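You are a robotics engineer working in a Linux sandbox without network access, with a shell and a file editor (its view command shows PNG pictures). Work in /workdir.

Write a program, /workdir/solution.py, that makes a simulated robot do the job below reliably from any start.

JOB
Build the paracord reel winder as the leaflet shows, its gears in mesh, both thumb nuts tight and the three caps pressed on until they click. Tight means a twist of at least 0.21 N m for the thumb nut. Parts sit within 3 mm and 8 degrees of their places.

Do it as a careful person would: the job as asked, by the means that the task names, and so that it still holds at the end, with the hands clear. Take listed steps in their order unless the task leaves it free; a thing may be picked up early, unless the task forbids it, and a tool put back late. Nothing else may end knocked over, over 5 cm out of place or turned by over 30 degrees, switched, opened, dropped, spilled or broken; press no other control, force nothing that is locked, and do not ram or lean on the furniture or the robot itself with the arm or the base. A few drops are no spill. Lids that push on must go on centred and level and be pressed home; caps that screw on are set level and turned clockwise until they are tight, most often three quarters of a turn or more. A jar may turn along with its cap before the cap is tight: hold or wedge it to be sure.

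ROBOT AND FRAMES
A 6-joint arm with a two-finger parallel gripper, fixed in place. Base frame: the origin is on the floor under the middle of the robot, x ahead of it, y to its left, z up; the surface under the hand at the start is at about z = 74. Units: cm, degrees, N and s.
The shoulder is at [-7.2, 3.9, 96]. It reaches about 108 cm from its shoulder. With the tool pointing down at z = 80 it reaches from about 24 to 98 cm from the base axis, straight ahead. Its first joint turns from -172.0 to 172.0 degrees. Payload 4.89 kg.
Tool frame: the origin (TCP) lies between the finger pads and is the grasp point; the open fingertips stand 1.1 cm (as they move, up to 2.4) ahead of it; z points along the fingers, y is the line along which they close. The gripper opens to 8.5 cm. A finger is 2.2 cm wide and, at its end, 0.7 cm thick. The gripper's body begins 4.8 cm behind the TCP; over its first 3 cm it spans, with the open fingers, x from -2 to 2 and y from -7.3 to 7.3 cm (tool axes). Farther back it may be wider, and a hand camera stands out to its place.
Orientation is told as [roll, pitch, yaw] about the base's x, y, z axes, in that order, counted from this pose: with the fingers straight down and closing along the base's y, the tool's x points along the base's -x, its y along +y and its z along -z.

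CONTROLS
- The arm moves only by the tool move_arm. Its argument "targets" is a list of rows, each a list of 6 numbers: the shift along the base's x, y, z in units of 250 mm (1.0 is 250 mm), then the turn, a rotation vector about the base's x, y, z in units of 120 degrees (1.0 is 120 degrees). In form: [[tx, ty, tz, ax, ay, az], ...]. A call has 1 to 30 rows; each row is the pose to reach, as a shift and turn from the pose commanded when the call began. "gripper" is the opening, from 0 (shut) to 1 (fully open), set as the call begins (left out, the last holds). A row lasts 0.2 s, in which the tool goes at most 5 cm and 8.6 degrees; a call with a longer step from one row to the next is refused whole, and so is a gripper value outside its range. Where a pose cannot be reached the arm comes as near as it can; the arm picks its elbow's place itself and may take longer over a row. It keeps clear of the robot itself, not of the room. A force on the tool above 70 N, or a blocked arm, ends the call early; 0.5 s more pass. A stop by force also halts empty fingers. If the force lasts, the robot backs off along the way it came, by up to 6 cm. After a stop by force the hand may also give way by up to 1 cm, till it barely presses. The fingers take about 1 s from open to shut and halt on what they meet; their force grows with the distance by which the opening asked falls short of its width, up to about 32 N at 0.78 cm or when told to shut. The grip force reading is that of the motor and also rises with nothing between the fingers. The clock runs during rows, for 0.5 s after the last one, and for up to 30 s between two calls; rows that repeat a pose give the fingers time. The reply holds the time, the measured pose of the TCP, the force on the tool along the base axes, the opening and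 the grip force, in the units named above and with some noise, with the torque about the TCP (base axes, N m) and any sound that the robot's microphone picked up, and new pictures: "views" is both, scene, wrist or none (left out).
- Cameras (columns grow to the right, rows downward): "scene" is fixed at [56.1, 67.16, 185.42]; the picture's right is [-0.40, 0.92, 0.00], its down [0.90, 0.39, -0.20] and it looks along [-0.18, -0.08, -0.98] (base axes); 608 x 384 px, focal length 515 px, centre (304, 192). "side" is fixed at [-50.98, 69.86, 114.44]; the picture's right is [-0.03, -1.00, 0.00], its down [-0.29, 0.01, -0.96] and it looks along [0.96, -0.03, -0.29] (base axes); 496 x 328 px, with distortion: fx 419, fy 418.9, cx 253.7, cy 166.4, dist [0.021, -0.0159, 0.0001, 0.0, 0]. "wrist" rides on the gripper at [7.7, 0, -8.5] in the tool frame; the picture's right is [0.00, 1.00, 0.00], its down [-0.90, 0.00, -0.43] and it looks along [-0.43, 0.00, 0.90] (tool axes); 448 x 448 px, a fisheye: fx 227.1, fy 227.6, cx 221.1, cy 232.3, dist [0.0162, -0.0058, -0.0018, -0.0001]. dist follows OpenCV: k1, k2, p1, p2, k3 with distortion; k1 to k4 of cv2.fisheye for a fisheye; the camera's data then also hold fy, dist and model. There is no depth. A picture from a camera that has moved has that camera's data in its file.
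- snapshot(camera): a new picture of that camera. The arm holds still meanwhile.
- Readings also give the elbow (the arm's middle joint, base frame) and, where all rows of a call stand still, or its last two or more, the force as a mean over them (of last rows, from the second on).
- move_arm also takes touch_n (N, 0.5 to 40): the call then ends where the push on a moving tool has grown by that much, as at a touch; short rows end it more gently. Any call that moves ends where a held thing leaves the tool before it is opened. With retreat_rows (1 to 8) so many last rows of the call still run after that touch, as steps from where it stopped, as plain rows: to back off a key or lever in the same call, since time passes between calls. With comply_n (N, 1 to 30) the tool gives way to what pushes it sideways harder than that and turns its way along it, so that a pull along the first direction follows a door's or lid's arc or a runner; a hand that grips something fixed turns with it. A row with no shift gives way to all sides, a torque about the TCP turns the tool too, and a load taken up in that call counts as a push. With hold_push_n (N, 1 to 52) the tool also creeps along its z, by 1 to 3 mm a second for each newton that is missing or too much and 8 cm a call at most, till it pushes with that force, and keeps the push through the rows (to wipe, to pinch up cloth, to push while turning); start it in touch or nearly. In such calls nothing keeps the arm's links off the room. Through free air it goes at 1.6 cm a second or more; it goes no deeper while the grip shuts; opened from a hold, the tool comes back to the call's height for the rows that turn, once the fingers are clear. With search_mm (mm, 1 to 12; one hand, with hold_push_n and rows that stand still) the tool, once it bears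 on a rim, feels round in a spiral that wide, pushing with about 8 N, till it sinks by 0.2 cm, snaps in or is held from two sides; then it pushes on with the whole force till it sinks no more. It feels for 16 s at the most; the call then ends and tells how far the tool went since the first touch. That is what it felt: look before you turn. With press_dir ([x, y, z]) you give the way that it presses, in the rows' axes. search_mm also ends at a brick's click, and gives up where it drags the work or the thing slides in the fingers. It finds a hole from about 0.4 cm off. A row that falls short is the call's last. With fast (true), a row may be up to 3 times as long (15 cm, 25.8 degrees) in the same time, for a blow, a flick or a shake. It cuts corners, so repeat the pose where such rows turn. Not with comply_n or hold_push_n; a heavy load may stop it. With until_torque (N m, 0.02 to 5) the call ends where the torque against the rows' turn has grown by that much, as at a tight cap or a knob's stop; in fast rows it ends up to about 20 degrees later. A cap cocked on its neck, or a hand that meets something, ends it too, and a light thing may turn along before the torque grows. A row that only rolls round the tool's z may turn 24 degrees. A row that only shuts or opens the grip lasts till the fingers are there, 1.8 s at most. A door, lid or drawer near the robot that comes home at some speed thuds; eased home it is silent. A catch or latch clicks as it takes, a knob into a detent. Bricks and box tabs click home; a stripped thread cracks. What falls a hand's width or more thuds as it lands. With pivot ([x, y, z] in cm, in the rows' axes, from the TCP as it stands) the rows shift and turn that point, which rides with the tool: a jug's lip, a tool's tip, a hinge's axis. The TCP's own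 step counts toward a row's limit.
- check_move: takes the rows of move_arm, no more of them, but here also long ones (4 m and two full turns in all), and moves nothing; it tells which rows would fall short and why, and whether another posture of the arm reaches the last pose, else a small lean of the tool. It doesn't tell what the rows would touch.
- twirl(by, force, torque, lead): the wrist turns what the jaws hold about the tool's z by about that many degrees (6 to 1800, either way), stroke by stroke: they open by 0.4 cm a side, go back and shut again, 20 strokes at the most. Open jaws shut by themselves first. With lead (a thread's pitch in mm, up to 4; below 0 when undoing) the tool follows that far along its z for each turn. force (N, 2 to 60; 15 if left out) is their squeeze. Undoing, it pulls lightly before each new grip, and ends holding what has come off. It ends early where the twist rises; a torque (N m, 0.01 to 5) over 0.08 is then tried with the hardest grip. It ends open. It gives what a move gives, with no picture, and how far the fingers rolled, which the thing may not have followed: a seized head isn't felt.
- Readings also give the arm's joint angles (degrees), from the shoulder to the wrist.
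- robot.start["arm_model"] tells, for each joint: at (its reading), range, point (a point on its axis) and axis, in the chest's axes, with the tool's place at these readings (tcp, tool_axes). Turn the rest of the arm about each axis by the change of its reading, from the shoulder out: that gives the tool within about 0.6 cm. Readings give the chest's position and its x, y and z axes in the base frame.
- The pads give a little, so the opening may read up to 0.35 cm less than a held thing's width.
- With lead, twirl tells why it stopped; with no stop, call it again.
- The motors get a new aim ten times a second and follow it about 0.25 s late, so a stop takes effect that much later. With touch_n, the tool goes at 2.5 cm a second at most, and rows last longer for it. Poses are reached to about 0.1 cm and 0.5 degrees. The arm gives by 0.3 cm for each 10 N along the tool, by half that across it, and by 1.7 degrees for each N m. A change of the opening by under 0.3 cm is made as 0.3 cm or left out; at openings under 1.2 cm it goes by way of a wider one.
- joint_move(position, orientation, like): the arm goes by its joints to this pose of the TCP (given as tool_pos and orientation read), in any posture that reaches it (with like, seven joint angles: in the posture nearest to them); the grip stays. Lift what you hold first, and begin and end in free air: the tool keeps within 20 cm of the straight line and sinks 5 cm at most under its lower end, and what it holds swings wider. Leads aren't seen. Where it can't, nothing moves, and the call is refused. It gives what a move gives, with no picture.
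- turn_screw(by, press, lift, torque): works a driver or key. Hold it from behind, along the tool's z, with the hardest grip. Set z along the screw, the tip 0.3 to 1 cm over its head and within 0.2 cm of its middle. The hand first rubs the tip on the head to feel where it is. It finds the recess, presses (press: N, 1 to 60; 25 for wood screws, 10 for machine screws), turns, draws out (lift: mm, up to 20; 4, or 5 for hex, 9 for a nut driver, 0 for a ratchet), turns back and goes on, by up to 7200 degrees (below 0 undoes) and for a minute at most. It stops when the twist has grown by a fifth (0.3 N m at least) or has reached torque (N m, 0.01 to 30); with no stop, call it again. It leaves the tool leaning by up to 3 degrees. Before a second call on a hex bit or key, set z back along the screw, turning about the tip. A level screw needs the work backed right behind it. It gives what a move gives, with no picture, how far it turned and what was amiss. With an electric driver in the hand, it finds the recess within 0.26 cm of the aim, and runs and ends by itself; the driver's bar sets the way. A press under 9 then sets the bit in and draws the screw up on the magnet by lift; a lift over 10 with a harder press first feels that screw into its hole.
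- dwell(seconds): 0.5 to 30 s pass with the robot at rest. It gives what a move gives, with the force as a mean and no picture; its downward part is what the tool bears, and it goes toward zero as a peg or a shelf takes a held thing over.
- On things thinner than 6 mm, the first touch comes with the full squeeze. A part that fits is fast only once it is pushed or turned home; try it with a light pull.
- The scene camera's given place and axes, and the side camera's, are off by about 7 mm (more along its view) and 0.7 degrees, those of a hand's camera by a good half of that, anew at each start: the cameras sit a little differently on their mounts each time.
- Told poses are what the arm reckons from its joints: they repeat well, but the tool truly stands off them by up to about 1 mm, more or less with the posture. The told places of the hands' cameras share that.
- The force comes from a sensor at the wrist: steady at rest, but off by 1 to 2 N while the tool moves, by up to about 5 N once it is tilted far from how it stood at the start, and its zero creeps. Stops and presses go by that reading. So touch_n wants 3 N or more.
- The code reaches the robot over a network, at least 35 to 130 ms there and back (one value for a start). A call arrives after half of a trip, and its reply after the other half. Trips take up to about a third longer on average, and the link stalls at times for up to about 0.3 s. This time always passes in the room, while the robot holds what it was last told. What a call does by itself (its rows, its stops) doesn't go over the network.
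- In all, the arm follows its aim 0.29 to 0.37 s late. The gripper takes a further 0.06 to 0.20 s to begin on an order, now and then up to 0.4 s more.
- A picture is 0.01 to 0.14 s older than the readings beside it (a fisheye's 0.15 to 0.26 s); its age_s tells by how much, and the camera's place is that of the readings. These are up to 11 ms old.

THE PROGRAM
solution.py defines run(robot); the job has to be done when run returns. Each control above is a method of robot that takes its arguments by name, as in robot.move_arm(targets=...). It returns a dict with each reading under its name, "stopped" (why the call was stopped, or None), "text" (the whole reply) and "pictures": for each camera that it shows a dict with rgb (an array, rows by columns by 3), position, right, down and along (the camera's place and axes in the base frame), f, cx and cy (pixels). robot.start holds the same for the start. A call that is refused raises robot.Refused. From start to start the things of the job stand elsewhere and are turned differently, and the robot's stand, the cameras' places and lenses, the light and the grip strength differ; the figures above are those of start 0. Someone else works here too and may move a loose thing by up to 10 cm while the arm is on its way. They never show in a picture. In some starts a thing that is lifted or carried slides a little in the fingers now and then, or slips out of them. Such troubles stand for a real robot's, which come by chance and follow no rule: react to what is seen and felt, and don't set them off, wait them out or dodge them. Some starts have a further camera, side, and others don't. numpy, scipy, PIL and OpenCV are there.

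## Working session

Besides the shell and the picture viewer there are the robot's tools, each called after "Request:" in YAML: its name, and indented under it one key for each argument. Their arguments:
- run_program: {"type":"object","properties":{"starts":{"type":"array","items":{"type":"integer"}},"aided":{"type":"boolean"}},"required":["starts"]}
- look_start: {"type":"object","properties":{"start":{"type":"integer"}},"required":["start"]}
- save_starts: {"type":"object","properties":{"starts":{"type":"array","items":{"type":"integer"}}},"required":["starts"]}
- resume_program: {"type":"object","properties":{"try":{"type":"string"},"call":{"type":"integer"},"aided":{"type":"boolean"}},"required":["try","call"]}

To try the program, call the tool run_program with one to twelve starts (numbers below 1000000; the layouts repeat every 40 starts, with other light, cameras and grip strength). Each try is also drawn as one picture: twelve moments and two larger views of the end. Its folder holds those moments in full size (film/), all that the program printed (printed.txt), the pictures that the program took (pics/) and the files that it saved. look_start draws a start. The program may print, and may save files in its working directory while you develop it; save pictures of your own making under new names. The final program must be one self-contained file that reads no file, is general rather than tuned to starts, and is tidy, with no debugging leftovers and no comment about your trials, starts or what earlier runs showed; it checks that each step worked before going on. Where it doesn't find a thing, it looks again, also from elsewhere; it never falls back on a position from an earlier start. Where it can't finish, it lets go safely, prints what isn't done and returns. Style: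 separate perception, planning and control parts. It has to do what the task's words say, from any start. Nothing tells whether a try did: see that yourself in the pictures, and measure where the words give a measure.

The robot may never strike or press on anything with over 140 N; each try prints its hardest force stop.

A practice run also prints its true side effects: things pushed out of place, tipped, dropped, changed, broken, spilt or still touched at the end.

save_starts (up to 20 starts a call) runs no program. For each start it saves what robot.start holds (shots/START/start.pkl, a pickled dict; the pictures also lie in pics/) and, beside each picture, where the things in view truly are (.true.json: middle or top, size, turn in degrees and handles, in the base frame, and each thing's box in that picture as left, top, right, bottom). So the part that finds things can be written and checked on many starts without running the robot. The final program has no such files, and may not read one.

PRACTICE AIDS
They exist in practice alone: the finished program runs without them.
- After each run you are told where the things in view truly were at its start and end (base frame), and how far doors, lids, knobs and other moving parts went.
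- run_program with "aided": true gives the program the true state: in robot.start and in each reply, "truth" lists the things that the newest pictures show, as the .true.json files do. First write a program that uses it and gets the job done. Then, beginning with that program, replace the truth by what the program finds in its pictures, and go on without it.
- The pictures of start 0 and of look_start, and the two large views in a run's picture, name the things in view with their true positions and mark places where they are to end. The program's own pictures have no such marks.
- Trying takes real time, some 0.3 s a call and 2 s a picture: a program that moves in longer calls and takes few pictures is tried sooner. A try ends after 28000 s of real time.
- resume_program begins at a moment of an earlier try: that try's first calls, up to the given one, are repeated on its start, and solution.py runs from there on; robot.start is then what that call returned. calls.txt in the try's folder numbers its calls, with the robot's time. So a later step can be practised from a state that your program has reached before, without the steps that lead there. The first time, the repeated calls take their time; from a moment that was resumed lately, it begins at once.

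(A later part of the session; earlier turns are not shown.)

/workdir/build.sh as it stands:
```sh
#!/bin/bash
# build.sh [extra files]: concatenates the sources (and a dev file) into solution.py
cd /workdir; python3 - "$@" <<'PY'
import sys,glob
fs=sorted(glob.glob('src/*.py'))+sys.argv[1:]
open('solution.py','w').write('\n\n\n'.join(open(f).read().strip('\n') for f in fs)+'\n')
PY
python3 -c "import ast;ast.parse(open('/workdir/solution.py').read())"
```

```bash
cd /workdir && cat dev/dbg.py dev/inject.py && cat dev/lg.sh 2>/dev/null; ls dev; ./build.sh dev/dbg.py && python3 -m pyflakes solution.py | head; ls runs | tail -15
```

```text
import pickle, time, traceback
np.set_printoptions(precision=2,suppress=True,linewidth=200)
LOG=open('log.txt','w'); REC=[]; STATE={}; EVENTS=[]
def log(*a): print(*a,file=LOG,flush=True)
def short(r):
    if isinstance(r,np.ndarray) and r.shape==(4,4): return '%s/%.1f'%(r[:3,3],yaw_of(r))+('/t%.0f'%tilt_of(r) if 3<tilt_of(r)<177 else '')
    if isinstance(r,(float,np.floating)): return '%.2f'%r
    if isinstance(r,(tuple,list)): return '('+','.join(short(x) for x in r[:4])+')'
    if isinstance(r,Part): return r.kind.name+short(r.frame)+('/flip' if tilt_of(r.frame)>177 else '')
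    if isinstance(r,Kind): return r.name
    if isinstance(r,Step): return '%s@%.1f'%(r.kind.name,r.x)
    if isinstance(r,Grasp): return 'G[c%.1f lean%.0f yaw%.0f o%.1f]'%(r.cost,lean_of(r.tool),yaw_of(r.tool),r.opening)
    if isinstance(r,Move): return short((r.part,r.grasp,r.release,r.to_seat))
    if isinstance(r,Push): return 'PUSH'+short((r.part,r.tool,r.way))
    if isinstance(r,Release): return 'R[c%.1f %s]'%(r.cost,short(r.frame))
    if isinstance(r,(View,Scene,Shape)): return '_'
    return str(r)
def spy(owner,name,args=True):
    f=owner[name] if isinstance(owner,dict) else getattr(owner,name)
    def g(*a,**k):
        shown=a if isinstance(owner,dict) else a[1:]; t=time.time()
        try: r=f(*a,**k)
        except (Trouble,Impasse) as e:
            if not hasattr(e,'seen'): e.seen=1; log('  !',name,e,'#%d'%STATE['n']); EVENTS.extend(['%s#%d'%(str(e).replace('the ','')[:40],STATE['n'])]*(str(e)!='drop'))
            raise
        b=STATE['b']; A=b.arm; extra=''
        if not isinstance(owner,dict):
            extra='t%.0f #%d F%.1f w%.2f %s'%(A.reply['time_s'],STATE.get('n',0),A.push,A.opening,'S' if A.stopped else '')
            if b.hand.part: extra+=' foot%s'%carry(inverse(b.scene.base),b.hand.frame[:3,3])
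        if name in('push','peck','search','set_down','rub_round','press_cap','relocate_base','feel_round'): EVENTS.append((r.kind.name.split()[0]+'%.0f'%tilt_of(r.frame) if r else 'NOTFOUND') if name=='search' else name)
        log('  ',name,short(shown) if args else '','->',short(r),extra,'(%.0fs)'%(time.time()-t) if time.time()-t>20 else ''); return r
    if isinstance(owner,dict): owner[name]=g
    else: setattr(owner,name,g)
for n in ('sink','give_way','feel_round','wiggle','rub_round'): spy(Arm,n)
for c in (Builder,Hand,Lookout):
    for n in [n for n,f in vars(c).items() if callable(f) and n[0]!='_' and n not in('go','bring','look_at','look_over','look_round','look_along_base','review','check_hold','secure','install','let_go','press','regain','advance','find_lost','give_up')]: spy(c,n,n in('complete','search'))
for n in ('fit_held','refit_base','find_fallen','find_propped','find_on_pin','is_seated','fit_mount','fit_base','plan_move'): spy(globals(),n,False)
_init=Builder.__init__
def init(s,r): STATE['b']=s; _init(s,r)
Builder.__init__=init
_view=Arm.view
def view(s):
    v=_view(s); b=STATE['b']; sc=b.scene; h=b.hand
    REC.append(dict(pic=dict(s.reply['pictures']['wrist']),tool=s.tool,opening=s.opening,mount=s.mount,truth=s.reply.get('truth'),caller=traceback.extract_stack()[-2].name,n=STATE.get('n',0),
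        held=h.held,part=h.part and h.part.kind.name,table=(sc.table.frame,sc.table.half),leaflet=sc.leaflet,base=sc.base,loose=[(p.kind.name,p.frame) for p in sc.loose],built=[(STEPS.index(k),f) for k,f in sc.built.items()],rests=[(s.drums,s.blocks,f) for s,f in sc.stands]))
    if h.part and s.reply.get('truth'):
        k=h.part.kind; fr=s.tool@h.held; c=carry(fr,(-1.53*(k is CRANK),0,k.height/2))
        T=[t for t in s.reply['truth'] if k.name in t['name']]
        if T:
            t=min(T,key=lambda t:np.linalg.norm(t['centre']-c)); log('    truth-held',(t['centre']-c)@tool_axes(yaw_of(s.tool)),'%.0f'%wrap(t['yaw']-yaw_of(fr),k.period or 1),t.get('size'),t.get('tilt',''))
    return v
Arm.view=view
class Count:
    def __init__(s,r): s.r=r; s.start=r.start; s.Refused=r.Refused
    def __getattr__(s,n):
        def f(**k):
            STATE['n']=STATE.get('n',0)+1; r=getattr(s.r,n)(**k)
            if r.get('heard'): log('   heard',r['heard'],'#%d'%STATE['n'])
            if r.get('stopped') and 'as much as was asked' not in r['stopped']: log('   STOP',r['stopped'][:110],'#%d'%STATE['n'],r.get('wrist_torque'))
            if r.get('grip_force',0)>15 and 'gf' not in STATE and STATE['b'].hand.part: STATE['gf']=r['grip_force']
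            if r.get('stops so far')!=STATE.get('stops') and 'tool_pos' in r: STATE['stops']=r.get('stops so far'); log('   STOPS',STATE['stops'],r.get('hardest press of base, trunk or arm so far'))
            return r
        return f
_run=run
def run(robot):
    t0=time.time()
    try: _run(Count(robot))
    except Exception: log(traceback.format_exc()); print(traceback.format_exc().splitlines()[-1][:200])
    b=STATE['b']; print('grip',STATE.get('gf'),'done',len(b.done),'sim %.0f real %.0f calls %d'%(b.arm.reply['time_s'],time.time()-t0,STATE['n']),'; '.join(EVENTS)[-700:])
    pickle.dump(REC,open('rec.pkl','wb'))
# dev only: lets parts go in mid-carry to exercise the recovery
DROP_CHANCE=1.0
DROP_KINDS=None
_rng=None; _dropped=set(); _travel=travel
def travel(arm, scene, goal, opening=None, load=(), views="none", lowest=CARRY_HEIGHT):
    global _rng
    b=STATE['b']; key=len(b.done)
    if _rng is None: _rng=np.random.default_rng(int(abs(arm.robot.start['pictures']['scene']['rgb'].astype(int).sum())))
    if len(load) and key not in _dropped and b.hand.part.kind is STEPS[key].kind:
        _dropped.add(key)
        if (DROP_KINDS is None or b.hand.part.kind.name in DROP_KINDS) and _rng.random()<DROP_CHANCE:
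            route=plan_route(Relief(scene), arm.aim, goal, (arm.opening,)*2, load, lowest)
            n=max(1,int(len(route)*_rng.uniform(0.05,1.0))); arm.follow(route[:n]); w=arm.load_width
            log('   INJECT',b.hand.part.kind.name,carry(inverse(scene.base),b.hand.frame[:3,3])); EVENTS.append('X')
            arm.grip(w+1.0); arm.grip(0.0); raise Trouble('drop')
    _travel(arm,scene,goal,opening,load,views,lowest)
#!/bin/bash
# lg.sh RUN [from-pattern]: short log
f=$(ls -d /workdir/runs/$1*|head -1)/log.txt
grep -v "^   \(lower\|hover\|aim_at\|refit_base\|fit_held\|recognise\) \|^    \|is_seated  -> True" $f | cut -c1-${W:-170} | sed -n "/${2:-.}/,\$p"
armlib.py
ba.py
col.py
dbg.py
dims.py
dims2.py
dims3.py
drops.py
dstat.sh
ex1.py
ex10.py
ex11.py
ex12.py
ex13.py
ex2.py
ex3.py
ex4.py
ex5.py
ex6.py
ex7.py
ex8.py
ex9.py
exlib.py
exlib2.py
feas.py
geo.py
hard.sh
inject.py
lg.sh
lib.py
meas.py
slides.py
sub.py
033_start64
033_start7
033_start70
034_start104
034_start110
034_start81
034_start82
034_start83
034_start86
034_start87
034_start91
034_start92
034_start94
034_start96
034_start99
python3.13: No module named pyflakes
```

Request:
run_program:
  starts: [96,136,176,216,120,121,122,123]

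```text
start 96: the program ran to its end; ended at 1291 s after 488 calls; force stops 0; side effects: none; picture: runs/035_start96/film.png
truly, at the start (base frame, cm): winder base middle [48.1, 58.8, 79.4], turned -41.0 degrees; shaft bush middle [16.3, 63.5, 74.4], turned 108.0 degrees; large gear middle [32.9, 55.7, 76.3], turned -172.0 degrees; shaft bush middle [33.6, 88.2, 74.4], turned -41.0 degrees; middle gear middle [24.9, 73.4, 75.2], turned -152.0 degrees; shaft bush middle [27.6, 62.0, 74.4], turned 142.0 degrees; small gear middle [6.5, 75.4, 76.3], turned 79.0 degrees; pillar middle [19.7, 82.5, 75.7], turned -80.0 degrees; pillar middle [40.7, 90.0, 75.7], turned -64.0 degrees; bridge plate middle [31.0, 43.2, 75.6], turned -39.0 degrees; crank middle [44.4, 48.7, 76.0], turned -53.0 degrees; winder reel middle [54.6, 36.2, 76.0], turned -33.0 degrees; cord guide middle [77.3, 39.0, 78.9], turned -68.0 degrees; shaft cap middle [44.5, 31.3, 74.7], turned -11.0 degrees; shaft cap middle [79.1, 51.2, 74.7], turned -40.0 degrees; shaft cap middle [43.8, 40.3, 74.7], turned 57.0 degrees
truly, at the end (base frame, cm): winder base middle [48.1, 58.8, 79.4], turned -41.0 degrees; shaft bush middle [46.9, 59.8, 75.8], turned 107.0 degrees; large gear middle [42.5, 63.5, 78.6], turned -132.0 degrees; shaft bush middle [50.3, 56.8, 75.8], turned -49.0 degrees; middle gear middle [46.9, 59.8, 77.5], turned -150.0 degrees; shaft bush middle [42.5, 63.5, 75.8], turned 141.0 degrees; small gear middle [50.3, 56.8, 78.6], turned 50.0 degrees; pillar middle [38.2, 67.2, 77.1], turned -81.0 degrees; pillar middle [55.2, 52.6, 77.1], turned -43.0 degrees; bridge plate middle [46.7, 59.9, 79.2], turned -41.0 degrees; crank middle [41.4, 62.3, 81.8], turned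 48.0 degrees; winder reel middle [50.3, 56.8, 81.8], turned -40.0 degrees; cord guide middle [58.3, 50.0, 78.8], turned -38.0 degrees; shaft cap middle [46.9, 59.8, 80.7], turned -11.0 degrees; shaft cap middle [50.3, 56.8, 84.7], turned -20.0 degrees; shaft cap middle [42.5, 63.5, 82.1], turned 56.0 degrees
grip 22.0 done 17 sim 1291 real 923 calls 488 rub_round; rub_round; set_down; cord93; peck; peck; peck; peck; peck; peck; peck; peck; peck; peck; peck; peck; peck; peck; peck; peck; peck; peck

start 136: the program ran to its end; ended at 1639 s after 660 calls; force stops 0; side effects: none; picture: runs/035_start136/film.png
truly, at the start (base frame, cm): winder base middle [48.1, 58.7, 79.4], turned -41.0 degrees; shaft bush middle [16.3, 63.5, 74.4], turned 108.0 degrees; large gear middle [32.9, 55.7, 76.3], turned -172.0 degrees; shaft bush middle [33.6, 88.2, 74.4], turned -41.0 degrees; middle gear middle [24.9, 73.3, 75.2], turned -152.0 degrees; shaft bush middle [27.6, 62.0, 74.4], turned 142.0 degrees; small gear middle [6.5, 75.4, 76.3], turned 79.0 degrees; pillar middle [19.8, 82.5, 75.7], turned -80.0 degrees; pillar middle [40.7, 90.0, 75.7], turned -64.0 degrees; bridge plate middle [31.0, 43.2, 75.6], turned -39.0 degrees; crank middle [44.4, 48.7, 76.0], turned -53.0 degrees; winder reel middle [54.6, 36.2, 76.0], turned -33.0 degrees; cord guide middle [77.3, 39.0, 78.9], turned -68.0 degrees; shaft cap middle [44.5, 31.3, 74.7], turned -11.0 degrees; shaft cap middle [79.1, 51.2, 74.7], turned -40.0 degrees; shaft cap middle [43.8, 40.3, 74.7], turned 57.0 degrees
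truly, at the end (base frame, cm): winder base middle [48.1, 58.7, 79.4], turned -40.0 degrees; shaft bush middle [46.8, 59.8, 75.8], turned 107.0 degrees; large gear middle [42.5, 63.5, 78.6], turned -130.0 degrees; shaft bush middle [50.3, 56.8, 75.8], turned -32.0 degrees; middle gear middle [46.9, 59.7, 77.5], turned -151.0 degrees; shaft bush middle [42.5, 63.5, 75.8], turned 144.0 degrees; small gear middle [50.4, 56.8, 78.6], turned 50.0 degrees; pillar middle [38.2, 67.1, 77.1], turned -80.0 degrees; pillar middle [55.3, 52.6, 77.1], turned -34.0 degrees; bridge plate middle [46.7, 59.8, 79.2], turned -40.0 degrees; crank middle [41.4, 62.3, 81.8], turned 50.0 degrees; winder reel middle [50.4, 56.7, 81.8], turned -40.0 degrees; cord guide middle [58.3, 50.0, 78.8], turned 145.0 degrees; shaft cap middle [46.9, 59.7, 80.7], turned -11.0 degrees; shaft cap middle [50.3, 56.8, 84.7], turned -30.0 degrees; shaft cap middle [42.5, 63.5, 82.1], turned 57.0 degrees
grip 30.4 done 17 sim 1639 real 1162 calls 660 set_down; cord93; peck; peck; peck; peck; peck; peck; peck; peck; peck; peck; peck; peck; peck; peck; peck; peck; peck; peck; cord guide does not go into its place#480; set_down; cord93; peck; peck; peck; peck; peck; peck; peck; peck; peck; peck; peck; peck; peck; peck; peck; peck; peck; peck; cord guide does not go into its place#566; set_down; cord93; peck; peck; peck; peck; peck; peck; peck; peck; peck; peck; peck; peck; peck; peck; peck; peck; peck; peck

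start 176: the program ran to its end; ended at 1377 s after 527 calls; force stops 0; side effects: none; picture: runs/035_start176/film.png
truly, at the start (base frame, cm): winder base middle [48.1, 58.7, 79.4], turned -41.0 degrees; shaft bush middle [16.3, 63.5, 74.4], turned 108.0 degrees; large gear middle [32.9, 55.7, 76.3], turned -172.0 degrees; shaft bush middle [33.6, 88.2, 74.4], turned -41.0 degrees; middle gear middle [24.9, 73.3, 75.2], turned -152.0 degrees; shaft bush middle [27.6, 62.0, 74.4], turned 142.0 degrees; small gear middle [6.5, 75.4, 76.3], turned 79.0 degrees; pillar middle [19.8, 82.5, 75.7], turned -80.0 degrees; pillar middle [40.7, 90.0, 75.7], turned -64.0 degrees; bridge plate middle [31.0, 43.2, 75.6], turned -39.0 degrees; crank middle [44.4, 48.7, 76.0], turned -53.0 degrees; winder reel middle [54.6, 36.2, 76.0], turned -33.0 degrees; cord guide middle [77.3, 39.0, 78.9], turned -68.0 degrees; shaft cap middle [44.5, 31.3, 74.7], turned -11.0 degrees; shaft cap middle [79.1, 51.2, 74.7], turned -40.0 degrees; shaft cap middle [43.8, 40.3, 74.7], turned 57.0 degrees
truly, at the end (base frame, cm): winder base middle [48.1, 58.8, 79.4], turned -41.0 degrees; shaft bush middle [46.9, 59.8, 75.8], turned 107.0 degrees; large gear middle [42.5, 63.6, 78.6], turned -130.0 degrees; shaft bush middle [50.4, 56.8, 75.8], turned -32.0 degrees; middle gear middle [46.9, 59.8, 77.5], turned -151.0 degrees; shaft bush middle [42.5, 63.6, 75.8], turned 142.0 degrees; small gear middle [50.4, 56.8, 78.6], turned 49.0 degrees; pillar middle [38.2, 67.2, 77.1], turned -81.0 degrees; pillar middle [55.3, 52.6, 77.1], turned -95.0 degrees; bridge plate middle [46.8, 60.0, 79.2], turned -41.0 degrees; crank middle [41.5, 62.3, 81.8], turned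 50.0 degrees; winder reel middle [50.5, 56.8, 81.8], turned -41.0 degrees; cord guide middle [58.2, 50.0, 78.8], turned -41.0 degrees; shaft cap middle [42.5, 63.5, 82.1], turned -12.0 degrees; shaft cap middle [50.4, 56.8, 84.7], turned -51.0 degrees; shaft cap middle [46.9, 59.8, 80.7], turned 56.0 degrees
grip 21.1 done 17 sim 1377 real 1003 calls 527 rub_round; rub_round; set_down; cord88; peck; peck; peck; peck; peck; peck; peck; peck; peck; peck; peck; peck; peck; peck; peck; peck; peck; peck; cord guide does not go into its place#480; set_down; cord88; peck; peck; peck; peck

start 216: the program ran to its end; ended at 1351 s after 508 calls; force stops 0; side effects: none; picture: runs/035_start216/film.png
truly, at the start (base frame, cm): winder base middle [48.1, 58.7, 79.4], turned -41.0 degrees; shaft bush middle [16.3, 63.5, 74.4], turned 108.0 degrees; large gear middle [32.9, 55.7, 76.3], turned -172.0 degrees; shaft bush middle [33.6, 88.2, 74.4], turned -41.0 degrees; middle gear middle [24.9, 73.3, 75.2], turned -152.0 degrees; shaft bush middle [27.6, 62.0, 74.4], turned 142.0 degrees; small gear middle [6.5, 75.4, 76.3], turned 79.0 degrees; pillar middle [19.8, 82.5, 75.7], turned -80.0 degrees; pillar middle [40.7, 90.0, 75.7], turned -64.0 degrees; bridge plate middle [31.0, 43.2, 75.6], turned -39.0 degrees; crank middle [44.4, 48.7, 76.0], turned -53.0 degrees; winder reel middle [54.6, 36.2, 76.0], turned -33.0 degrees; cord guide middle [77.3, 39.0, 78.9], turned -68.0 degrees; shaft cap middle [44.5, 31.3, 74.7], turned -11.0 degrees; shaft cap middle [79.1, 51.2, 74.7], turned -40.0 degrees; shaft cap middle [43.8, 40.3, 74.7], turned 57.0 degrees
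truly, at the end (base frame, cm): winder base middle [48.1, 58.7, 79.4], turned -41.0 degrees; shaft bush middle [42.5, 63.6, 75.8], turned 107.0 degrees; large gear middle [42.5, 63.6, 78.6], turned -126.0 degrees; shaft bush middle [50.4, 56.8, 75.8], turned -35.0 degrees; middle gear middle [46.9, 59.8, 77.5], turned -152.0 degrees; shaft bush middle [46.9, 59.8, 75.8], turned 142.0 degrees; small gear middle [50.4, 56.8, 78.6], turned 50.0 degrees; pillar middle [38.3, 67.2, 77.1], turned -81.0 degrees; pillar middle [55.2, 52.6, 77.1], turned -48.0 degrees; bridge plate middle [46.8, 59.9, 79.2], turned -41.0 degrees; crank middle [41.6, 62.2, 81.8], turned 54.0 degrees; winder reel middle [50.4, 56.8, 81.8], turned -40.0 degrees; cord guide middle [58.3, 49.9, 78.8], turned 142.0 degrees; shaft cap middle [42.5, 63.5, 82.1], turned -11.0 degrees; shaft cap middle [50.3, 56.8, 84.7], turned -25.0 degrees; shaft cap middle [46.9, 59.8, 80.7], turned 56.0 degrees
grip 37.4 done 17 sim 1351 real 961 calls 508 set_down; cord93; set_down; cord93; peck; peck; peck; peck; peck; peck; peck; peck; peck; peck; peck; peck; peck; peck; peck; peck; peck; peck

start 120: the program ran to its end; ended at 1038 s after 408 calls; force stops 0; side effects: none; picture: runs/035_start120/film.png
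truly, at the start (base frame, cm): winder base middle [41.9, 59.9, 79.4], turned -45.0 degrees; shaft bush middle [19.5, 62.8, 74.4], turned -129.0 degrees; large gear middle [22.3, 80.9, 76.3], turned 123.0 degrees; shaft bush middle [34.0, 84.8, 74.4], turned 54.0 degrees; middle gear middle [25.9, 96.1, 75.2], turned -149.0 degrees; shaft bush middle [15.1, 92.2, 74.4], turned 92.0 degrees; small gear middle [18.1, 71.4, 76.3], turned 90.0 degrees; pillar middle [7.2, 72.3, 75.7], turned 28.0 degrees; pillar middle [30.8, 77.6, 75.7], turned -57.0 degrees; bridge plate middle [20.3, 52.8, 75.6], turned -43.0 degrees; crank middle [44.5, 41.8, 76.0], turned 15.0 degrees; winder reel middle [63.1, 43.4, 76.0], turned 136.0 degrees; cord guide middle [74.5, 40.7, 78.9], turned -38.0 degrees; shaft cap middle [54.0, 42.2, 74.7], turned 172.0 degrees; shaft cap middle [63.6, 30.5, 74.7], turned 118.0 degrees; shaft cap middle [37.8, 36.6, 74.7], turned -146.0 degrees
truly, at the end (base frame, cm): winder base middle [41.9, 59.9, 79.4], turned -45.0 degrees; shaft bush middle [36.7, 65.1, 75.8], turned -125.0 degrees; large gear middle [36.7, 65.1, 78.6], turned 135.0 degrees; shaft bush middle [40.8, 61.0, 75.8], turned 59.0 degrees; middle gear middle [40.8, 61.0, 77.5], turned 165.0 degrees; shaft bush middle [44.0, 57.7, 75.8], turned 84.0 degrees; small gear middle [44.0, 57.8, 78.6], turned 134.0 degrees; pillar middle [48.6, 53.2, 77.1], turned 33.0 degrees; pillar middle [32.7, 69.1, 77.1], turned -53.0 degrees; bridge plate middle [40.7, 61.1, 79.2], turned -45.0 degrees; crank middle [35.6, 63.9, 81.8], turned 45.0 degrees; winder reel middle [44.0, 57.8, 81.8], turned 136.0 degrees; cord guide middle [51.3, 50.3, 78.8], turned 134.0 degrees; shaft cap middle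 [40.8, 61.0, 80.7], turned 176.0 degrees; shaft cap middle [44.0, 57.8, 84.7], turned 113.0 degrees; shaft cap middle [36.7, 65.1, 82.1], turned -142.0 degrees
grip 30.8 done 17 sim 1038 real 682 calls 408

start 121: the program ran to its end; ended at 1007 s after 402 calls; force stops 0; side effects: none; picture: runs/035_start121/film.png
truly, at the start (base frame, cm): winder base middle [49.9, 53.9, 79.4], turned -36.0 degrees; shaft bush middle [37.1, 72.6, 74.4], turned -74.0 degrees; large gear middle [21.9, 72.7, 76.3], turned -180.0 degrees; shaft bush middle [34.6, 76.4, 74.4], turned 132.0 degrees; middle gear middle [29.9, 51.6, 75.2], turned -135.0 degrees; shaft bush middle [9.8, 60.3, 74.4], turned -150.0 degrees; small gear middle [37.7, 87.4, 76.3], turned -27.0 degrees; pillar middle [26.8, 61.0, 75.7], turned 78.0 degrees; pillar middle [23.4, 53.4, 75.7], turned 175.0 degrees; bridge plate middle [39.5, 33.1, 75.6], turned -46.0 degrees; crank middle [57.8, 23.5, 76.0], turned -70.0 degrees; winder reel middle [71.9, 28.3, 76.0], turned -23.0 degrees; cord guide middle [81.3, 35.4, 78.9], turned -65.0 degrees; shaft cap middle [43.5, 44.9, 74.7], turned 70.0 degrees; shaft cap middle [73.6, 18.7, 74.7], turned 172.0 degrees; shaft cap middle [46.7, 40.5, 74.7], turned -127.0 degrees
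truly, at the end (base frame, cm): winder base middle [50.0, 53.9, 79.4], turned -36.0 degrees; shaft bush middle [44.0, 58.3, 75.8], turned -70.0 degrees; large gear middle [44.0, 58.2, 78.6], turned 144.0 degrees; shaft bush middle [52.4, 52.2, 75.8], turned 131.0 degrees; middle gear middle [48.7, 54.8, 77.5], turned -126.0 degrees; shaft bush middle [48.7, 54.8, 75.8], turned -147.0 degrees; small gear middle [52.4, 52.2, 78.6], turned -36.0 degrees; pillar middle [57.6, 48.4, 77.1], turned 81.0 degrees; pillar middle [39.4, 61.5, 77.1], turned 180.0 degrees; bridge plate middle [48.6, 54.9, 79.2], turned -36.0 degrees; crank middle [43.1, 56.9, 81.8], turned 54.0 degrees; winder reel middle [52.4, 52.1, 81.8], turned -35.0 degrees; cord guide middle [60.8, 45.9, 78.8], turned -36.0 degrees; shaft cap middle [44.0, 58.2, 82.1], turned 73.0 degrees; shaft cap middle [52.4, 52.1, 84.7], turned -174.0 degrees; shaft cap middle [48.7, 54.8, 80.7], turned -123.0 degrees
grip 33.8 done 17 sim 1008 real 637 calls 402

start 122: the program ran to its end; ended at 984 s after 397 calls; force stops 0; side effects: none; picture: runs/035_start122/film.png
truly, at the start (base frame, cm): winder base middle [42.8, 56.9, 79.4], turned -48.0 degrees; shaft bush middle [11.3, 84.3, 74.4], turned -86.0 degrees; large gear middle [9.6, 74.1, 76.3], turned 115.0 degrees; shaft bush middle [24.6, 77.4, 74.4], turned 33.0 degrees; middle gear middle [27.7, 90.4, 75.2], turned 116.0 degrees; shaft bush middle [51.7, 61.9, 74.4], turned -64.0 degrees; small gear middle [17.1, 79.8, 76.3], turned -168.0 degrees; pillar middle [18.3, 69.0, 75.7], turned 85.0 degrees; pillar middle [30.3, 78.9, 75.7], turned 8.0 degrees; bridge plate middle [25.9, 47.7, 75.6], turned -44.0 degrees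; crank middle [56.7, 39.3, 76.0], turned 102.0 degrees; winder reel middle [82.9, 50.7, 76.0], turned -7.0 degrees; cord guide middle [69.7, 50.0, 78.9], turned -60.0 degrees; shaft cap middle [54.8, 21.7, 74.7], turned 35.0 degrees; shaft cap middle [36.1, 49.2, 74.7], turned -124.0 degrees; shaft cap middle [39.8, 37.6, 74.7], turned 134.0 degrees
truly, at the end (base frame, cm): winder base middle [42.8, 56.9, 79.4], turned -49.0 degrees; shaft bush middle [41.8, 58.1, 75.8], turned -85.0 degrees; large gear middle [38.0, 62.4, 78.6], turned 131.0 degrees; shaft bush middle [38.0, 62.4, 75.8], turned 34.0 degrees; middle gear middle [41.8, 58.0, 77.5], turned 122.0 degrees; shaft bush middle [44.8, 54.6, 75.8], turned -57.0 degrees; small gear middle [44.8, 54.6, 78.6], turned -138.0 degrees; pillar middle [49.1, 49.8, 77.1], turned 86.0 degrees; pillar middle [34.3, 66.6, 77.1], turned 9.0 degrees; bridge plate middle [41.7, 58.2, 79.2], turned -49.0 degrees; crank middle [36.8, 61.3, 81.8], turned 41.0 degrees; winder reel middle [44.9, 54.6, 81.8], turned -48.0 degrees; cord guide middle [51.8, 46.8, 78.8], turned -48.0 degrees; shaft cap middle [44.8, 54.6, 84.7], turned 36.0 degrees; shaft cap middle [38.0, 62.4, 82.1], turned -123.0 degrees; shaft cap middle [41.8, 58.1, 80.7], turned 135.0 degrees
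grip 29.6 done 17 sim 984 real 630 calls 397

start 123: the program ran to its end; ended at 1139 s after 444 calls; force stops 0; side effects: none; picture: runs/035_start123/film.png
truly, at the start (base frame, cm): winder base middle [72.0, 12.8, 79.4], turned -90.0 degrees; shaft bush middle [82.2, 49.3, 74.4], turned -126.0 degrees; large gear middle [73.0, 36.5, 76.3], turned -90.0 degrees; shaft bush middle [73.1, 48.7, 74.4], turned 166.0 degrees; middle gear middle [62.7, 36.1, 75.2], turned 98.0 degrees; shaft bush middle [74.9, 54.7, 74.4], turned -56.0 degrees; small gear middle [57.8, 44.9, 76.3], turned 154.0 degrees; pillar middle [82.6, 44.8, 75.7], turned 5.0 degrees; pillar middle [56.8, 51.5, 75.7], turned -149.0 degrees; bridge plate middle [55.4, 21.6, 75.6], turned -92.0 degrees; crank middle [61.1, -14.8, 76.0], turned 174.0 degrees; winder reel middle [72.6, -8.7, 76.0], turned -59.0 degrees; cord guide middle [86.0, -16.0, 78.9], turned -99.0 degrees; shaft cap middle [62.7, 20.6, 74.7], turned -20.0 degrees; shaft cap middle [67.0, -26.5, 74.7], turned 173.0 degrees; shaft cap middle [62.2, -9.3, 74.7], turned -138.0 degrees
truly, at the end (base frame, cm): winder base middle [72.0, 12.8, 79.4], turned -90.0 degrees; shaft bush middle [72.0, 14.4, 75.8], turned -125.0 degrees; large gear middle [72.0, 20.1, 78.6], turned -90.0 degrees; shaft bush middle [72.0, 20.1, 75.8], turned 179.0 degrees; middle gear middle [72.0, 14.3, 77.5], turned 100.0 degrees; shaft bush middle [72.0, 9.8, 75.8], turned -57.0 degrees; small gear middle [72.0, 9.8, 78.6], turned -180.0 degrees; pillar middle [72.0, 3.3, 77.1], turned 5.0 degrees; pillar middle [72.0, 25.7, 77.1], turned -148.0 degrees; bridge plate middle [72.0, 14.6, 79.2], turned -90.0 degrees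; crank middle [70.4, 20.1, 81.8], turned 0.0 degrees; winder reel middle [72.0, 9.9, 81.8], turned -90.0 degrees; cord guide middle [72.0, -0.7, 78.8], turned -90.0 degrees; shaft cap middle [72.0, 20.1, 82.1], turned -20.0 degrees; shaft cap middle [72.0, 9.8, 84.7], turned 172.0 degrees; shaft cap middle [72.0, 14.3, 80.7], turned -138.0 degrees
grip 40.1 done 17 sim 1139 real 752 calls 444 part has slipped#250; thumb0; fingers did not close on thumb nut#272; thumb0
```

```bash
cd /workdir; cp -r src bak/src_035; W=200; sed -n '/complete (cord/,$p' runs/035_start96/log.txt | head -5; tail -n 62 runs/035_start96/log.txt | cut -c1-190
```

```text
   complete (cord guide@13.4) -> None t1287 #486 F-0.6 w0.00  (114s)
   withdraw  -> None t1291 #488 F0.0 w8.50  
   fit_held  -> [ 0.61 -0.03  2.8 ]/84.6/t160  
   take  -> None t1111 #403 F0.0 w2.37  foot[28.38 14.57  1.99] 
   fit_held  -> [ 0.59 -0.06  2.81]/84.6/t160  
   refit_base  -> [48.1  58.66 74.09]/-40.6  
   hover  -> [50.36 56.73 84.1 ]/19.4 t1119 #405 F0.0 w2.37  foot[ 2.98 -0.01 12.41] 
   sink (1.09,10.00,0.20) -> True t1123 #407 F1.3 w2.37  foot[ 2.92  0.04 10.1 ] 
   lower  -> None t1123 #407 F1.3 w2.37  foot[ 2.92  0.04 10.1 ] 
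   heard snap #408
   sink (0.80,16.00,0.10) -> True t1126 #408 F14.1 w2.37  foot[2.91 0.07 9.95] 
   complete (cap@3.0) -> None t1132 #411 F-0.1 w3.39  (162s)
   plan_move  -> (cord guide[46.25 37.38 74.94]/0.2/t93,G[c6.7 lean-50 yaw0 o2.9],R[c6.3 [58.3  49.92 74.51]/139.4],True)  
   aim_at  -> True t1143 #414 F0.0 w3.01  
   fit_held  -> [1.96 0.04 4.9 ]/-0.0/t136  
   take  -> None t1152 #418 F-0.3 w0.99  foot[ 12.5  -17.29   2.79] 
   fit_held  -> [ 2.18 -0.02  4.68]/-0.0/t136  
   refit_base  -> [48.15 58.7  74.09]/-40.7  
   hover  -> [58.34 49.94 74.51]/139.3 t1165 #421 F0.0 w0.99  foot[13.44  0.03  2.85] 
   sink (1.42,5.00,0.08) -> False t1169 #423 F1.9 w0.99 S foot[13.49  0.04  1.53] 
   peck  -> None t1171 #425 F0.1 w0.99  foot[13.38 -0.01  1.65] 
   sink (1.38,5.00,0.08) -> False t1174 #426 F0.9 w0.99 S foot[13.46  0.    1.22] 
   peck  -> None t1177 #428 F0.3 w0.99  foot[13.27 -0.03  1.68] 
   sink (1.41,5.00,0.08) -> False t1179 #429 F2.1 w0.99 S foot[13.3   0.02  1.48] 
   peck  -> None t1182 #431 F-0.1 w0.99  foot[13.51 -0.02  1.64] 
   sink (1.37,5.00,0.08) -> False t1184 #432 F1.4 w0.99 S foot[13.47 -0.01  1.21] 
   peck  -> None t1187 #434 F0.1 w0.99  foot[13.17 -0.03  1.63] 
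   sink (1.36,5.00,0.08) -> False t1189 #435 F1.1 w0.99 S foot[13.19 -0.02  1.47] 
   peck  -> None t1192 #437 F0.3 w0.99  foot[13.73 -0.02  1.66] 
   sink (1.39,5.00,0.08) -> False t1195 #438 F2.0 w0.99 S foot[13.74  0.01  1.38] 
   peck  -> None t1197 #440 F0.2 w0.99  foot[13.45 -0.19  1.68] 
   sink (1.41,5.00,0.08) -> False t1200 #441 F1.3 w0.99 S foot[13.46 -0.18  1.36] 
   peck  -> None t1202 #443 F0.2 w0.99  foot[13.27 -0.18  1.64] 
   sink (1.37,5.00,0.08) -> False t1205 #444 F1.4 w0.99 S foot[13.28 -0.17  1.36] 
   peck  -> None t1208 #446 F0.2 w0.99  foot[13.55 -0.14  1.66] 
   sink (1.39,5.00,0.08) -> False t1210 #447 F1.1 w0.99 S foot[13.55 -0.13  1.35] 
   peck  -> None t1213 #449 F0.2 w0.99  foot[13.24 -0.2   1.64] 
   sink (1.37,5.00,0.08) -> False t1215 #450 F1.6 w0.99 S foot[13.18 -0.17  1.48] 
   peck  -> None t1218 #452 F0.3 w0.99  foot[13.67 -0.18  1.62] 
   sink (1.35,5.00,0.08) -> False t1220 #453 F1.5 w0.99 S foot[13.71 -0.15  1.33] 
   peck  -> None t1223 #455 F0.3 w0.99  foot[13.45  0.15  1.67] 
   sink (1.40,5.00,0.08) -> False t1225 #456 F1.3 w0.99 S foot[13.46  0.17  1.35] 
   peck  -> None t1228 #458 F0.1 w0.99  foot[13.23  0.13  1.67] 
   sink (1.40,5.00,0.08) -> False t1231 #459 F1.3 w0.99 S foot[13.31  0.07  1.21] 
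   peck  -> None t1233 #461 F0.1 w0.99  foot[13.56  0.22  1.64] 
   sink (1.37,5.00,0.08) -> False t1236 #462 F1.0 w0.99 S foot[13.56  0.23  1.47] 
   peck  -> None t1238 #464 F0.2 w0.99  foot[13.2   0.11  1.66] 
   sink (1.39,5.00,0.08) -> False t1241 #465 F1.2 w0.99 S foot[13.22  0.15  1.31] 
   peck  -> None t1243 #467 F0.2 w0.99  foot[13.65  0.09  1.69] 
   sink (1.42,5.00,0.08) -> False t1246 #468 F1.4 w0.99 S foot[13.66  0.11  1.36] 
   peck  -> None t1249 #470 F0.4 w0.99  foot[13.01  0.01  1.64] 
   sink (1.37,5.00,0.08) -> False t1251 #471 F1.3 w0.99 S foot[13.02  0.01  1.37] 
   peck  -> None t1254 #473 F0.3 w0.99  foot[13.87  0.03  1.65] 
   sink (1.38,5.00,0.08) -> False t1256 #474 F1.5 w0.99 S foot[13.9   0.05  1.35] 
   peck  -> None t1259 #476 F0.2 w0.99  foot[13.42 -0.09  1.65] 
   sink (1.38,5.00,0.08) -> False t1262 #477 F1.6 w0.99 S foot[13.41 -0.04  1.2 ] 
   wiggle ([58.3  49.93 75.29],10) -> None t1268 #478 F5.0 w0.99  foot[13.43 -0.02  0.34] 
   sink (0.07,5.00,0.08) -> True t1270 #479 F5.3 w0.99  foot[13.42 -0.01  0.34] 
   lower  -> None t1270 #479 F5.3 w0.99  foot[13.42 -0.01  0.34] (87s)
   sink (2.54,8.00,0.15) -> False t1286 #485 F1.1 w0.00 S 
   touch  -> -0.07 t1286 #485 F1.1 w0.00 S 
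   seat_guide  -> None t1287 #486 F-0.6 w0.00  
   complete (cord guide@13.4) -> None t1287 #486 F-0.6 w0.00  (114s)
   withdraw  -> None t1291 #488 F0.0 w8.50  
```

```bash
cd /workdir && for s in 136 176 216; do echo == $s; grep -n "" runs/035_start$s/log.txt | sed -n '/complete (cap@3.0)/,$p' | grep -v "peck  ->" | awk '/sink \(1\.[34].,5.00/{printf "%s ", $0; sub(/.*foot/,""); next} {print}' | sed -E 's/[0-9]+:   sink \([0-9.,]+\) -> False t[0-9]+ #[0-9]+ F[-0-9.]+ w[0-9.]+ S foot//g' | cut -c1-700; done; for s in 120 121 122 123; do echo == $s; sed -n '/complete (cap@3.0)/,$p' runs/035_start$s/log.txt | grep "plan_move\|sink" | cut -c1-170; done
```

```text
== 136
217:   complete (cap@3.0) -> None t1094 #411 F-0.1 w3.39  (162s)
218:   plan_move  -> (cord guide[46.85 33.81 74.89]/6.5/t93,G[c8.2 lean-50 yaw7 o2.9],R[c6.4 [58.26 49.9  74.46]/139.5],True)  
219:   aim_at  -> True t1101 #413 F0.0 w2.96  
220:   fit_held  -> [ 1.97 -0.08  4.84]/-0.0/t136  
221:   take  -> None t1110 #417 F-0.1 w0.99  foot[ 15.37 -19.64   2.82] 
222:   fit_held  -> [ 2.17 -0.07  4.65]/-0.0/t136  
223:   refit_base  -> [48.11 58.59 74.04]/-40.5  
224:   hover  -> [58.33 49.87 74.46]/139.5 t1122 #420 F0.0 w0.99  foot[13.45 -0.01  2.87] 
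[13.47  0.    1.54]  [13.42 -0.03  1.35]  [13.23  0.03  1.27]  [13.62  0.06  1.35]  [13.13 -0.03  1.34]  [13.72  0.01  1.34]  [13.44 -0.17  1.34]  [13.29 -0.14  1.37]  [13.58 -0.1   1.35]  [13.14 -0.15  1.35]  [13.69 -0.18  1.36]  [13.45  0.19  1.34]  [13.35  0.12  1.36]  [13.53  0.12  1.36]  [13.2   0.14  1.33]  [13.7   0.16  1.35]  [12.99  0.02  1.35]  [13.84  0.02  1.36]  [13.47 -0.01  1.36]  262:   wiggle ([58.36 49.84 75.4 ],10) -> None t1219 #477 F5.2 w0.96  foot[13.46 -0.01  1.35] 
[13.49 -0.02  1.36] 
264:   wiggle ([58.36 49.82 75.4 ],15) -> None t1228 #479 F0.2 w0.99  foot[13.47 -0.03  1.02] 
[13.48 -0.    0.94] 
266:  ! lower the cord guide does not go into its place #480
267:   sink (3.05,5.00,0.30) -> True t1247 #485 F1.3 w0.99  foot[ 14.93 -20.29   0.38] 
268:   set_down  -> None t1250 #487 F0.4 w1.97  
269:   get_free  -> None t1250 #487 F0.4 w1.97  
270:   find_fallen  -> (14.15,cord guide[46.27 33.47 74.89]/30.8/t93)  
271:   find_fallen  -> (45.01,cord guide[46.29 33.42 74.89]/30.3/t93)  
272:   find_propped  -> (36.18,cord guide[46.27 33.42 74.85]/31.2/t93)  
273:   recognise  -> (45.01,cord guide[46.29 33.42 74.89]/30.3/t93) t1288 #498 F0.0 w8.47  (32s)
274:   search (cord guide[46.3  33.46 74.42]/30.1/t69,cord guide@13.4) -> cord guide[46.29 33.42 74.89]/30.3/t93 t1288 #498 F0.0 w8.47  (33s)
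275:   plan_move  -> (cord guide[46.29 33.42 74.89]/30.3/t93,G[c7.1 lean-60 yaw30 o2.9],R[c7.5 [58.33 49.87 74.46]/139.5],True)  
276:   aim_at  -> True t1305 #500 F0.0 w2.96  
277:   fit_held  -> [ 1.47 -0.05  5.33]/-0.1/t146  
278:   take  -> None t1314 #504 F-1.4 w0.96  foot[ 15.03 -20.25   2.86] 
279:   fit_held  -> [ 1.59 -0.06  5.25]/-0.1/t146  
280:   refit_base  -> [48.08 58.66 74.04]/-40.5  
281:   hover  -> [58.29 49.93 74.46]/139.5 t1321 #506 F0.0 w0.96  foot[13.42  0.04  2.82] 
[13.47  0.06  1.51]  [13.48  0.    1.37]  [13.25 -0.02  1.32]  [13.49 -0.02  1.35]  [13.24  0.02  1.35]  [13.7   0.02  1.35]  [13.44 -0.13  1.34]  [13.34 -0.17  1.36]  [13.51 -0.21  1.34]  [13.16 -0.15  1.34]  [13.69 -0.12  1.34]  [13.43  0.16  1.35]  [13.29  0.13  1.26]  [13.61  0.19  1.44]  [13.09  0.16  1.34]  [13.67  0.12  1.37]  [13.04 -0.02  1.38]  [13.85  0.06  1.37]  [13.45 -0.07  1.36]  319:   wiggle ([58.25 49.86 75.39],10) -> None t1419 #563 F5.3 w0.96  foot[13.52 -0.05  1.34] 
[13.51 -0.02  1.35] 
321:   wiggle ([58.33 49.86 75.39],15) -> None t1427 #565 F3.3 w0.96  foot[13.5  -0.06  1.34] 
[13.49 -0.06  1.34] 
323:  ! lower the cord guide does not go into its place #566
324:   sink (3.05,5.00,0.30) -> True t1442 #570 F0.2 w0.96  foot[ 15.15 -19.95   0.09] 
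325:   set_down  -> None t1445 #572 F0.4 w1.97  
326:   get_free  -> None t1445 #572 F0.4 w1.97  
327:   find_fallen  -> (13.27,cord guide[46.1  33.62 74.89]/32.0/t93)  
328:   find_fallen  -> (38.72,cord guide[46.07 33.55 74.89]/30.1/t93)  
329:   find_propped  -> (36.01,cord guide[46.08 33.6  74.85]/32.1/t93)  
330:   recognise  -> (38.72,cord guide[46.07 33.55 74.89]/30.1/t93) t1482 #583 F0.0 w8.50  (27s)
331:   search (cord guide[46.63 33.65 74.13]/30.5/t59,cord guide@13.4) -> cord guide[46.07 33.55 74.89]/30.1/t93 t1482 #583 F0.0 w8.50  (29s)
332:   plan_move  -> (cord guide[46.07 33.55 74.89]/30.1/t93,G[c7.1 lean-60 yaw30 o2.9],R[c11.5 [58.29 49.93 74.46]/139.5],True)  
333:   aim_at  -> True t1496 #585 F0.0 w2.96  
334:   fit_held  -> [ 1.45 -0.    5.33]/0.2/t147  
335:   take  -> None t1504 #589 F-1.2 w0.99  foot[ 14.85 -20.26   2.81] 
336:   fit_held  -> [ 1.63 -0.05  5.22]/0.2/t147  
337:   refit_base  -> [48.09 58.64 74.04]/-40.5  
338:   hover  -> [58.3  49.92 74.46]/139.5 t1512 #591 F0.0 w0.99  foot[13.45 -0.03  2.85] 
[13.44  0.    1.53]  [13.47  0.03  1.35]  [13.29 -0.05  1.33]  [13.59  0.06  1.32]  [13.16 -0.    1.33]  [13.67 -0.02  1.34]  [13.39 -0.16  1.34]  [13.37 -0.1   1.33]  [13.53 -0.16  1.32]  [13.18 -0.15  1.34]  [13.67 -0.16  1.34]  [13.47  0.18  1.32]  [13.31  0.11  1.3 ]  [13.54  0.15  1.33]  [13.16  0.15  1.33]  [13.74  0.18  1.32]  [12.99  0.03  1.32]  [13.88 -0.05  1.33]  [13.42  0.01  1.35]  376:   wiggle ([58.3  49.93 75.38],10) -> None t1610 #648 F3.0 w0.96  foot[13.43  0.    1.22] 
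[13.43  0.02  1.21] 
378:   wiggle ([58.32 49.93 75.25],15) -> None t1618 #650 F7.1 w0.99  foot[13.38  0.04  0.27] 
379:   sink (-0.00,5.00,0.08) -> True t1619 #651 F6.9 w0.99  foot[13.38  0.04  0.27] 
380:   lower  -> None t1619 #651 F6.9 w0.99  foot[13.38  0.04  0.27] (83s)
381:   sink (2.54,8.00,0.15) -> False t1633 #657 F1.4 w0.00 S 
382:   touch  -> -0.08 t1633 #657 F1.4 w0.00 S 
383:   seat_guide  -> None t1635 #658 F-0.4 w0.00  
384:   complete (cord guide@13.4) -> None t1635 #658 F-0.4 w0.00  (386s)
385:   withdraw  -> None t1639 #660 F0.0 w8.47  
== 176
219:   complete (cap@3.0) -> None t1115 #412 F-0.5 w3.40  (171s)
220:   plan_move  -> (cord guide[46.85 35.91 74.74]/88.3/t88,G[c2.3 lean-30 yaw-2 o2.9],R[c8.6 [58.24 49.99 74.41]/139.3],True)  
221:   aim_at  -> True t1122 #414 F0.0 w3.00  
222:   fit_held  -> [4.66 0.05 5.14]/-89.8/t122  
223:   take  -> None t1130 #418 F-0.5 w0.97  foot[ 14.03 -18.11   2.69] 
224:   fit_held  -> [ 4.78 -0.04  4.94]/-89.8/t122  
225:   refit_base  -> [48.06 58.73 73.99]/-40.8  
226:   hover  -> [58.22 49.95 74.41]/139.2 t1138 #420 F0.0 w0.97  foot[13.43  0.01  2.85] 
[13.4   0.    1.53]  [13.37  0.04  1.35]  [13.46  0.11  1.35]  [13.47 -0.19  1.35]  [13.41  0.34  1.23]  [13.44 -0.31  1.44]  [13.24  0.02  1.36]  [13.38  0.12  1.36]  [13.16 -0.06  1.38]  [13.36  0.25  1.39]  [13.23 -0.27  1.38]  [13.6   0.03  1.36]  [13.57  0.16  1.39]  [13.61 -0.19  1.36]  [13.55  0.3   1.35]  [13.57 -0.27  1.39]  [13.48  0.46  1.29]  [13.36 -0.46  1.39]  [13.51  0.01  1.35]  264:   wiggle ([58.29 49.91 75.34],10) -> None t1236 #477 F5.2 w1.01  foot[13.45  0.07  1.32] 
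[13.43  0.02  1.34] 
266:   wiggle ([58.24 49.97 75.32],15) -> None t1244 #479 F5.0 w1.01  foot[13.46  0.03  1.3 ] 
[13.47  0.02  1.3 ] 
268:  ! lower the cord guide does not go into its place #480
269:   sink (3.05,5.00,0.30) -> True t1259 #484 F0.1 w1.01  foot[ 15.09 -20.22   0.58] 
270:   set_down  -> None t1263 #486 F0.2 w1.92  
271:   get_free  -> None t1263 #486 F0.2 w1.92  
272:   find_fallen  -> (6.11,cord guide[46.49 33.46 74.84]/35.2/t93)  
273:   find_fallen  -> (32.48,cord guide[46.29 33.84 74.74]/118.2/t88)  
274:   find_propped  -> (21.64,cord guide[46.31 33.75 74.77]/27.4/t91)  
275:   recognise  -> (32.48,cord guide[46.29 33.84 74.74]/118.2/t88) t1302 #497 F0.0 w8.50  (32s)
276:   search (cord guide[46.26 33.56 74.57]/122.1/t84,cord guide@13.4) -> cord guide[46.29 33.84 74.74]/118.2/t88 t1302 #497 F0.0 w8.50  (33s)
277:   plan_move  -> (cord guide[46.29 33.84 74.74]/118.2/t88,G[c2.3 lean-30 yaw28 o2.9],R[c12.6 [58.22 49.95 74.41]/139.2],True)  
278:   aim_at  -> True t1317 #499 F0.0 w2.93  
279:   fit_held  -> [4.67 0.   5.14]/-89.8/t122  
280:   take  -> None t1326 #503 F-0.7 w1.01  foot[ 14.99 -19.92   2.76] 
281:   fit_held  -> [ 4.84 -0.03  4.86]/-89.8/t122  
282:   refit_base  -> [48.02 58.7  73.99]/-40.8  
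283:   hover  -> [58.19 49.93 74.41]/139.2 t1333 #505 F0.0 w1.01  foot[13.47 -0.02  2.86] 
[13.43 -0.06  1.55]  [13.38  0.05  1.33]  [13.42  0.17  1.35]  [13.53 -0.2   1.33]  292:   sink (1.36,5.00,0.08) -> True t1359 #519 F1.2 w1.01  foot[13.42  0.31  0.34]  293:   lower  -> None t1359 #519 F1.2 w1.01  foot[13.42  0.31  0.34] 
294:   sink (2.54,8.00,0.15) -> False t1371 #524 F1.5 w0.00 S 
295:   touch  -> -0.09 t1371 #524 F1.5 w0.00 S 
296:   seat_guide  -> None t1373 #525 F-0.7 w0.00  
297:   complete (cord guide@13.4) -> None t1373 #525 F-0.7 w0.00  (193s)
298:   withdraw  -> None t1377 #527 F0.0 w8.47  
== 216
221:   complete (cap@3.0) -> None t1121 #411 F-0.1 w3.37  (167s)
222:   plan_move  -> (cord guide[46.56 34.89 74.95]/-5.4/t93,G[c1.8 lean0 yaw-5 o2.9],R[c0.0 [17.69 63.37 74.95]/-30.0/t93],False)  
223:   aim_at  -> True t1130 #413 F0.0 w2.97  
224:   fit_held  -> [ 3.56 -0.    1.83]/0.3/t87  
225:   take  -> None t1139 #417 F-0.8 w0.96  foot[ 14.45 -19.05   2.88] 
[-26.03 -16.17   0.87] 
227:   set_down  -> None t1151 #421 F-0.2 w1.95  
228:   find_fallen  -> (15.60,cord guide[17.69 63.4  74.95]/-30.6/t93)  
229:   find_fallen  -> (57.69,cord guide[17.68 63.36 74.95]/-30.4/t93)  
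230:   find_propped  -> (37.57,cord guide[17.66 63.35 74.89]/-28.8/t94)  
231:   recognise  -> (57.69,cord guide[17.68 63.36 74.95]/-30.4/t93) t1186 #431 F0.0 w8.50  (33s)
232:   search (cord guide[17.74 63.37 74.97]/-30.2/t93,cord guide@13.4) -> cord guide[17.68 63.36 74.95]/-30.4/t93 t1186 #431 F0.0 w8.50  (34s)
233:   plan_move  -> (cord guide[17.68 63.36 74.95]/-30.4/t93,G[c7.1 lean-60 yaw-30 o2.9],R[c3.6 [58.21 49.95 74.52]/139.4],True)  
234:   aim_at  -> True t1209 #434 F0.0 w2.90  
235:   fit_held  -> [ 1.52 -0.08  5.31]/-0.2/t146  
236:   take  -> None t1218 #438 F-0.4 w0.99  foot[-25.93 -16.32   2.89] 
237:   fit_held  -> [ 1.72 -0.06  5.18]/-0.2/t146  
238:   refit_base  -> [48.05 58.71 74.1 ]/-40.6  
239:   hover  -> [58.25 49.97 74.52]/139.4 t1228 #441 F0.0 w0.99  foot[13.46  0.03  2.82] 
[13.48  0.03  1.56]  [13.38 -0.01  1.25]  [13.35  0.01  1.45]  [13.53  0.01  1.38]  [13.16 -0.    1.36]  [13.73 -0.    1.36]  [13.42 -0.19  1.36]  [13.36 -0.11  1.36]  [13.55 -0.18  1.34]  [13.09 -0.14  1.37]  [13.73 -0.19  1.36]  [13.46  0.2   1.37]  [13.31  0.07  1.35]  [13.55  0.14  1.35]  [13.17  0.2   1.36]  [13.63  0.16  1.35]  [13.09 -0.03  1.34]  [13.86  0.05  1.38]  [13.39 -0.01  1.24]  277:   wiggle ([58.22 49.99 75.34],10) -> None t1329 #498 F4.8 w0.99  foot[13.41 -0.01  0.33] 
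278:   sink (0.06,5.00,0.08) -> True t1330 #499 F7.4 w0.99  foot[13.42  0.    0.33] 
279:   lower  -> None t1330 #499 F7.4 w0.99  foot[13.42  0.    0.33] (79s)
280:   sink (2.54,8.00,0.15) -> False t1346 #505 F1.6 w0.00 S 
281:   touch  -> -0.07 t1346 #505 F1.6 w0.00 S 
282:   seat_guide  -> None t1348 #506 F-0.4 w0.00  
283:   complete (cord guide@13.4) -> None t1348 #506 F-0.4 w0.00  (157s)
284:   withdraw  -> None t1351 #508 F0.0 w8.48  
== 120
   plan_move  -> (cord guide[74.43 40.64 74.48]/-37.8,G[c6.6 lean40 yaw-38 o2.9],R[c1.6 [51.27 50.33 74.45]/134.6],True)  
   sink (1.35,5.00,0.08) -> True t1017 #399 F3.2 w1.01  foot[13.38  0.01  0.39] 
   sink (2.54,8.00,0.15) -> False t1032 #405 F0.8 w0.00 S 
== 121
   plan_move  -> (cord guide[81.27 35.33 74.51]/-65.1,G[c3.3 lean20 yaw15 o2.9],R[c0.7 [60.81 45.98 74.48]/-36.3],True)  
   sink (1.35,5.00,0.08) -> True t991 #394 F0.8 w0.97  foot[13.45  0.04  0.33] 
   sink (2.54,8.00,0.15) -> False t1002 #399 F0.9 w0.00 S 
== 122
   plan_move  -> (cord guide[69.74 50.04 74.49]/119.8,G[c0.8 lean0 yaw20 o2.9],R[c0.7 [51.69 46.76 74.46]/131.2],True)  
   sink (1.41,5.00,0.08) -> True t968 #389 F1.7 w0.96  foot[13.43  0.03  0.34] 
   sink (2.54,8.00,0.15) -> False t979 #394 F0.5 w0.00 S 
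== 123
   plan_move  -> (cord guide[ 86.03 -15.98  74.51]/81.5,G[c0.8 lean0 yaw1 o2.9],R[c0.7 [71.95 -0.68 74.48]/89.9],True)  
   sink (1.44,5.00,0.08) -> True t1122 #435 F3.8 w0.96  foot[13.37 -0.02  0.35] 
   sink (2.54,8.00,0.15) -> False t1134 #441 F1.1 w0.00 S 
```

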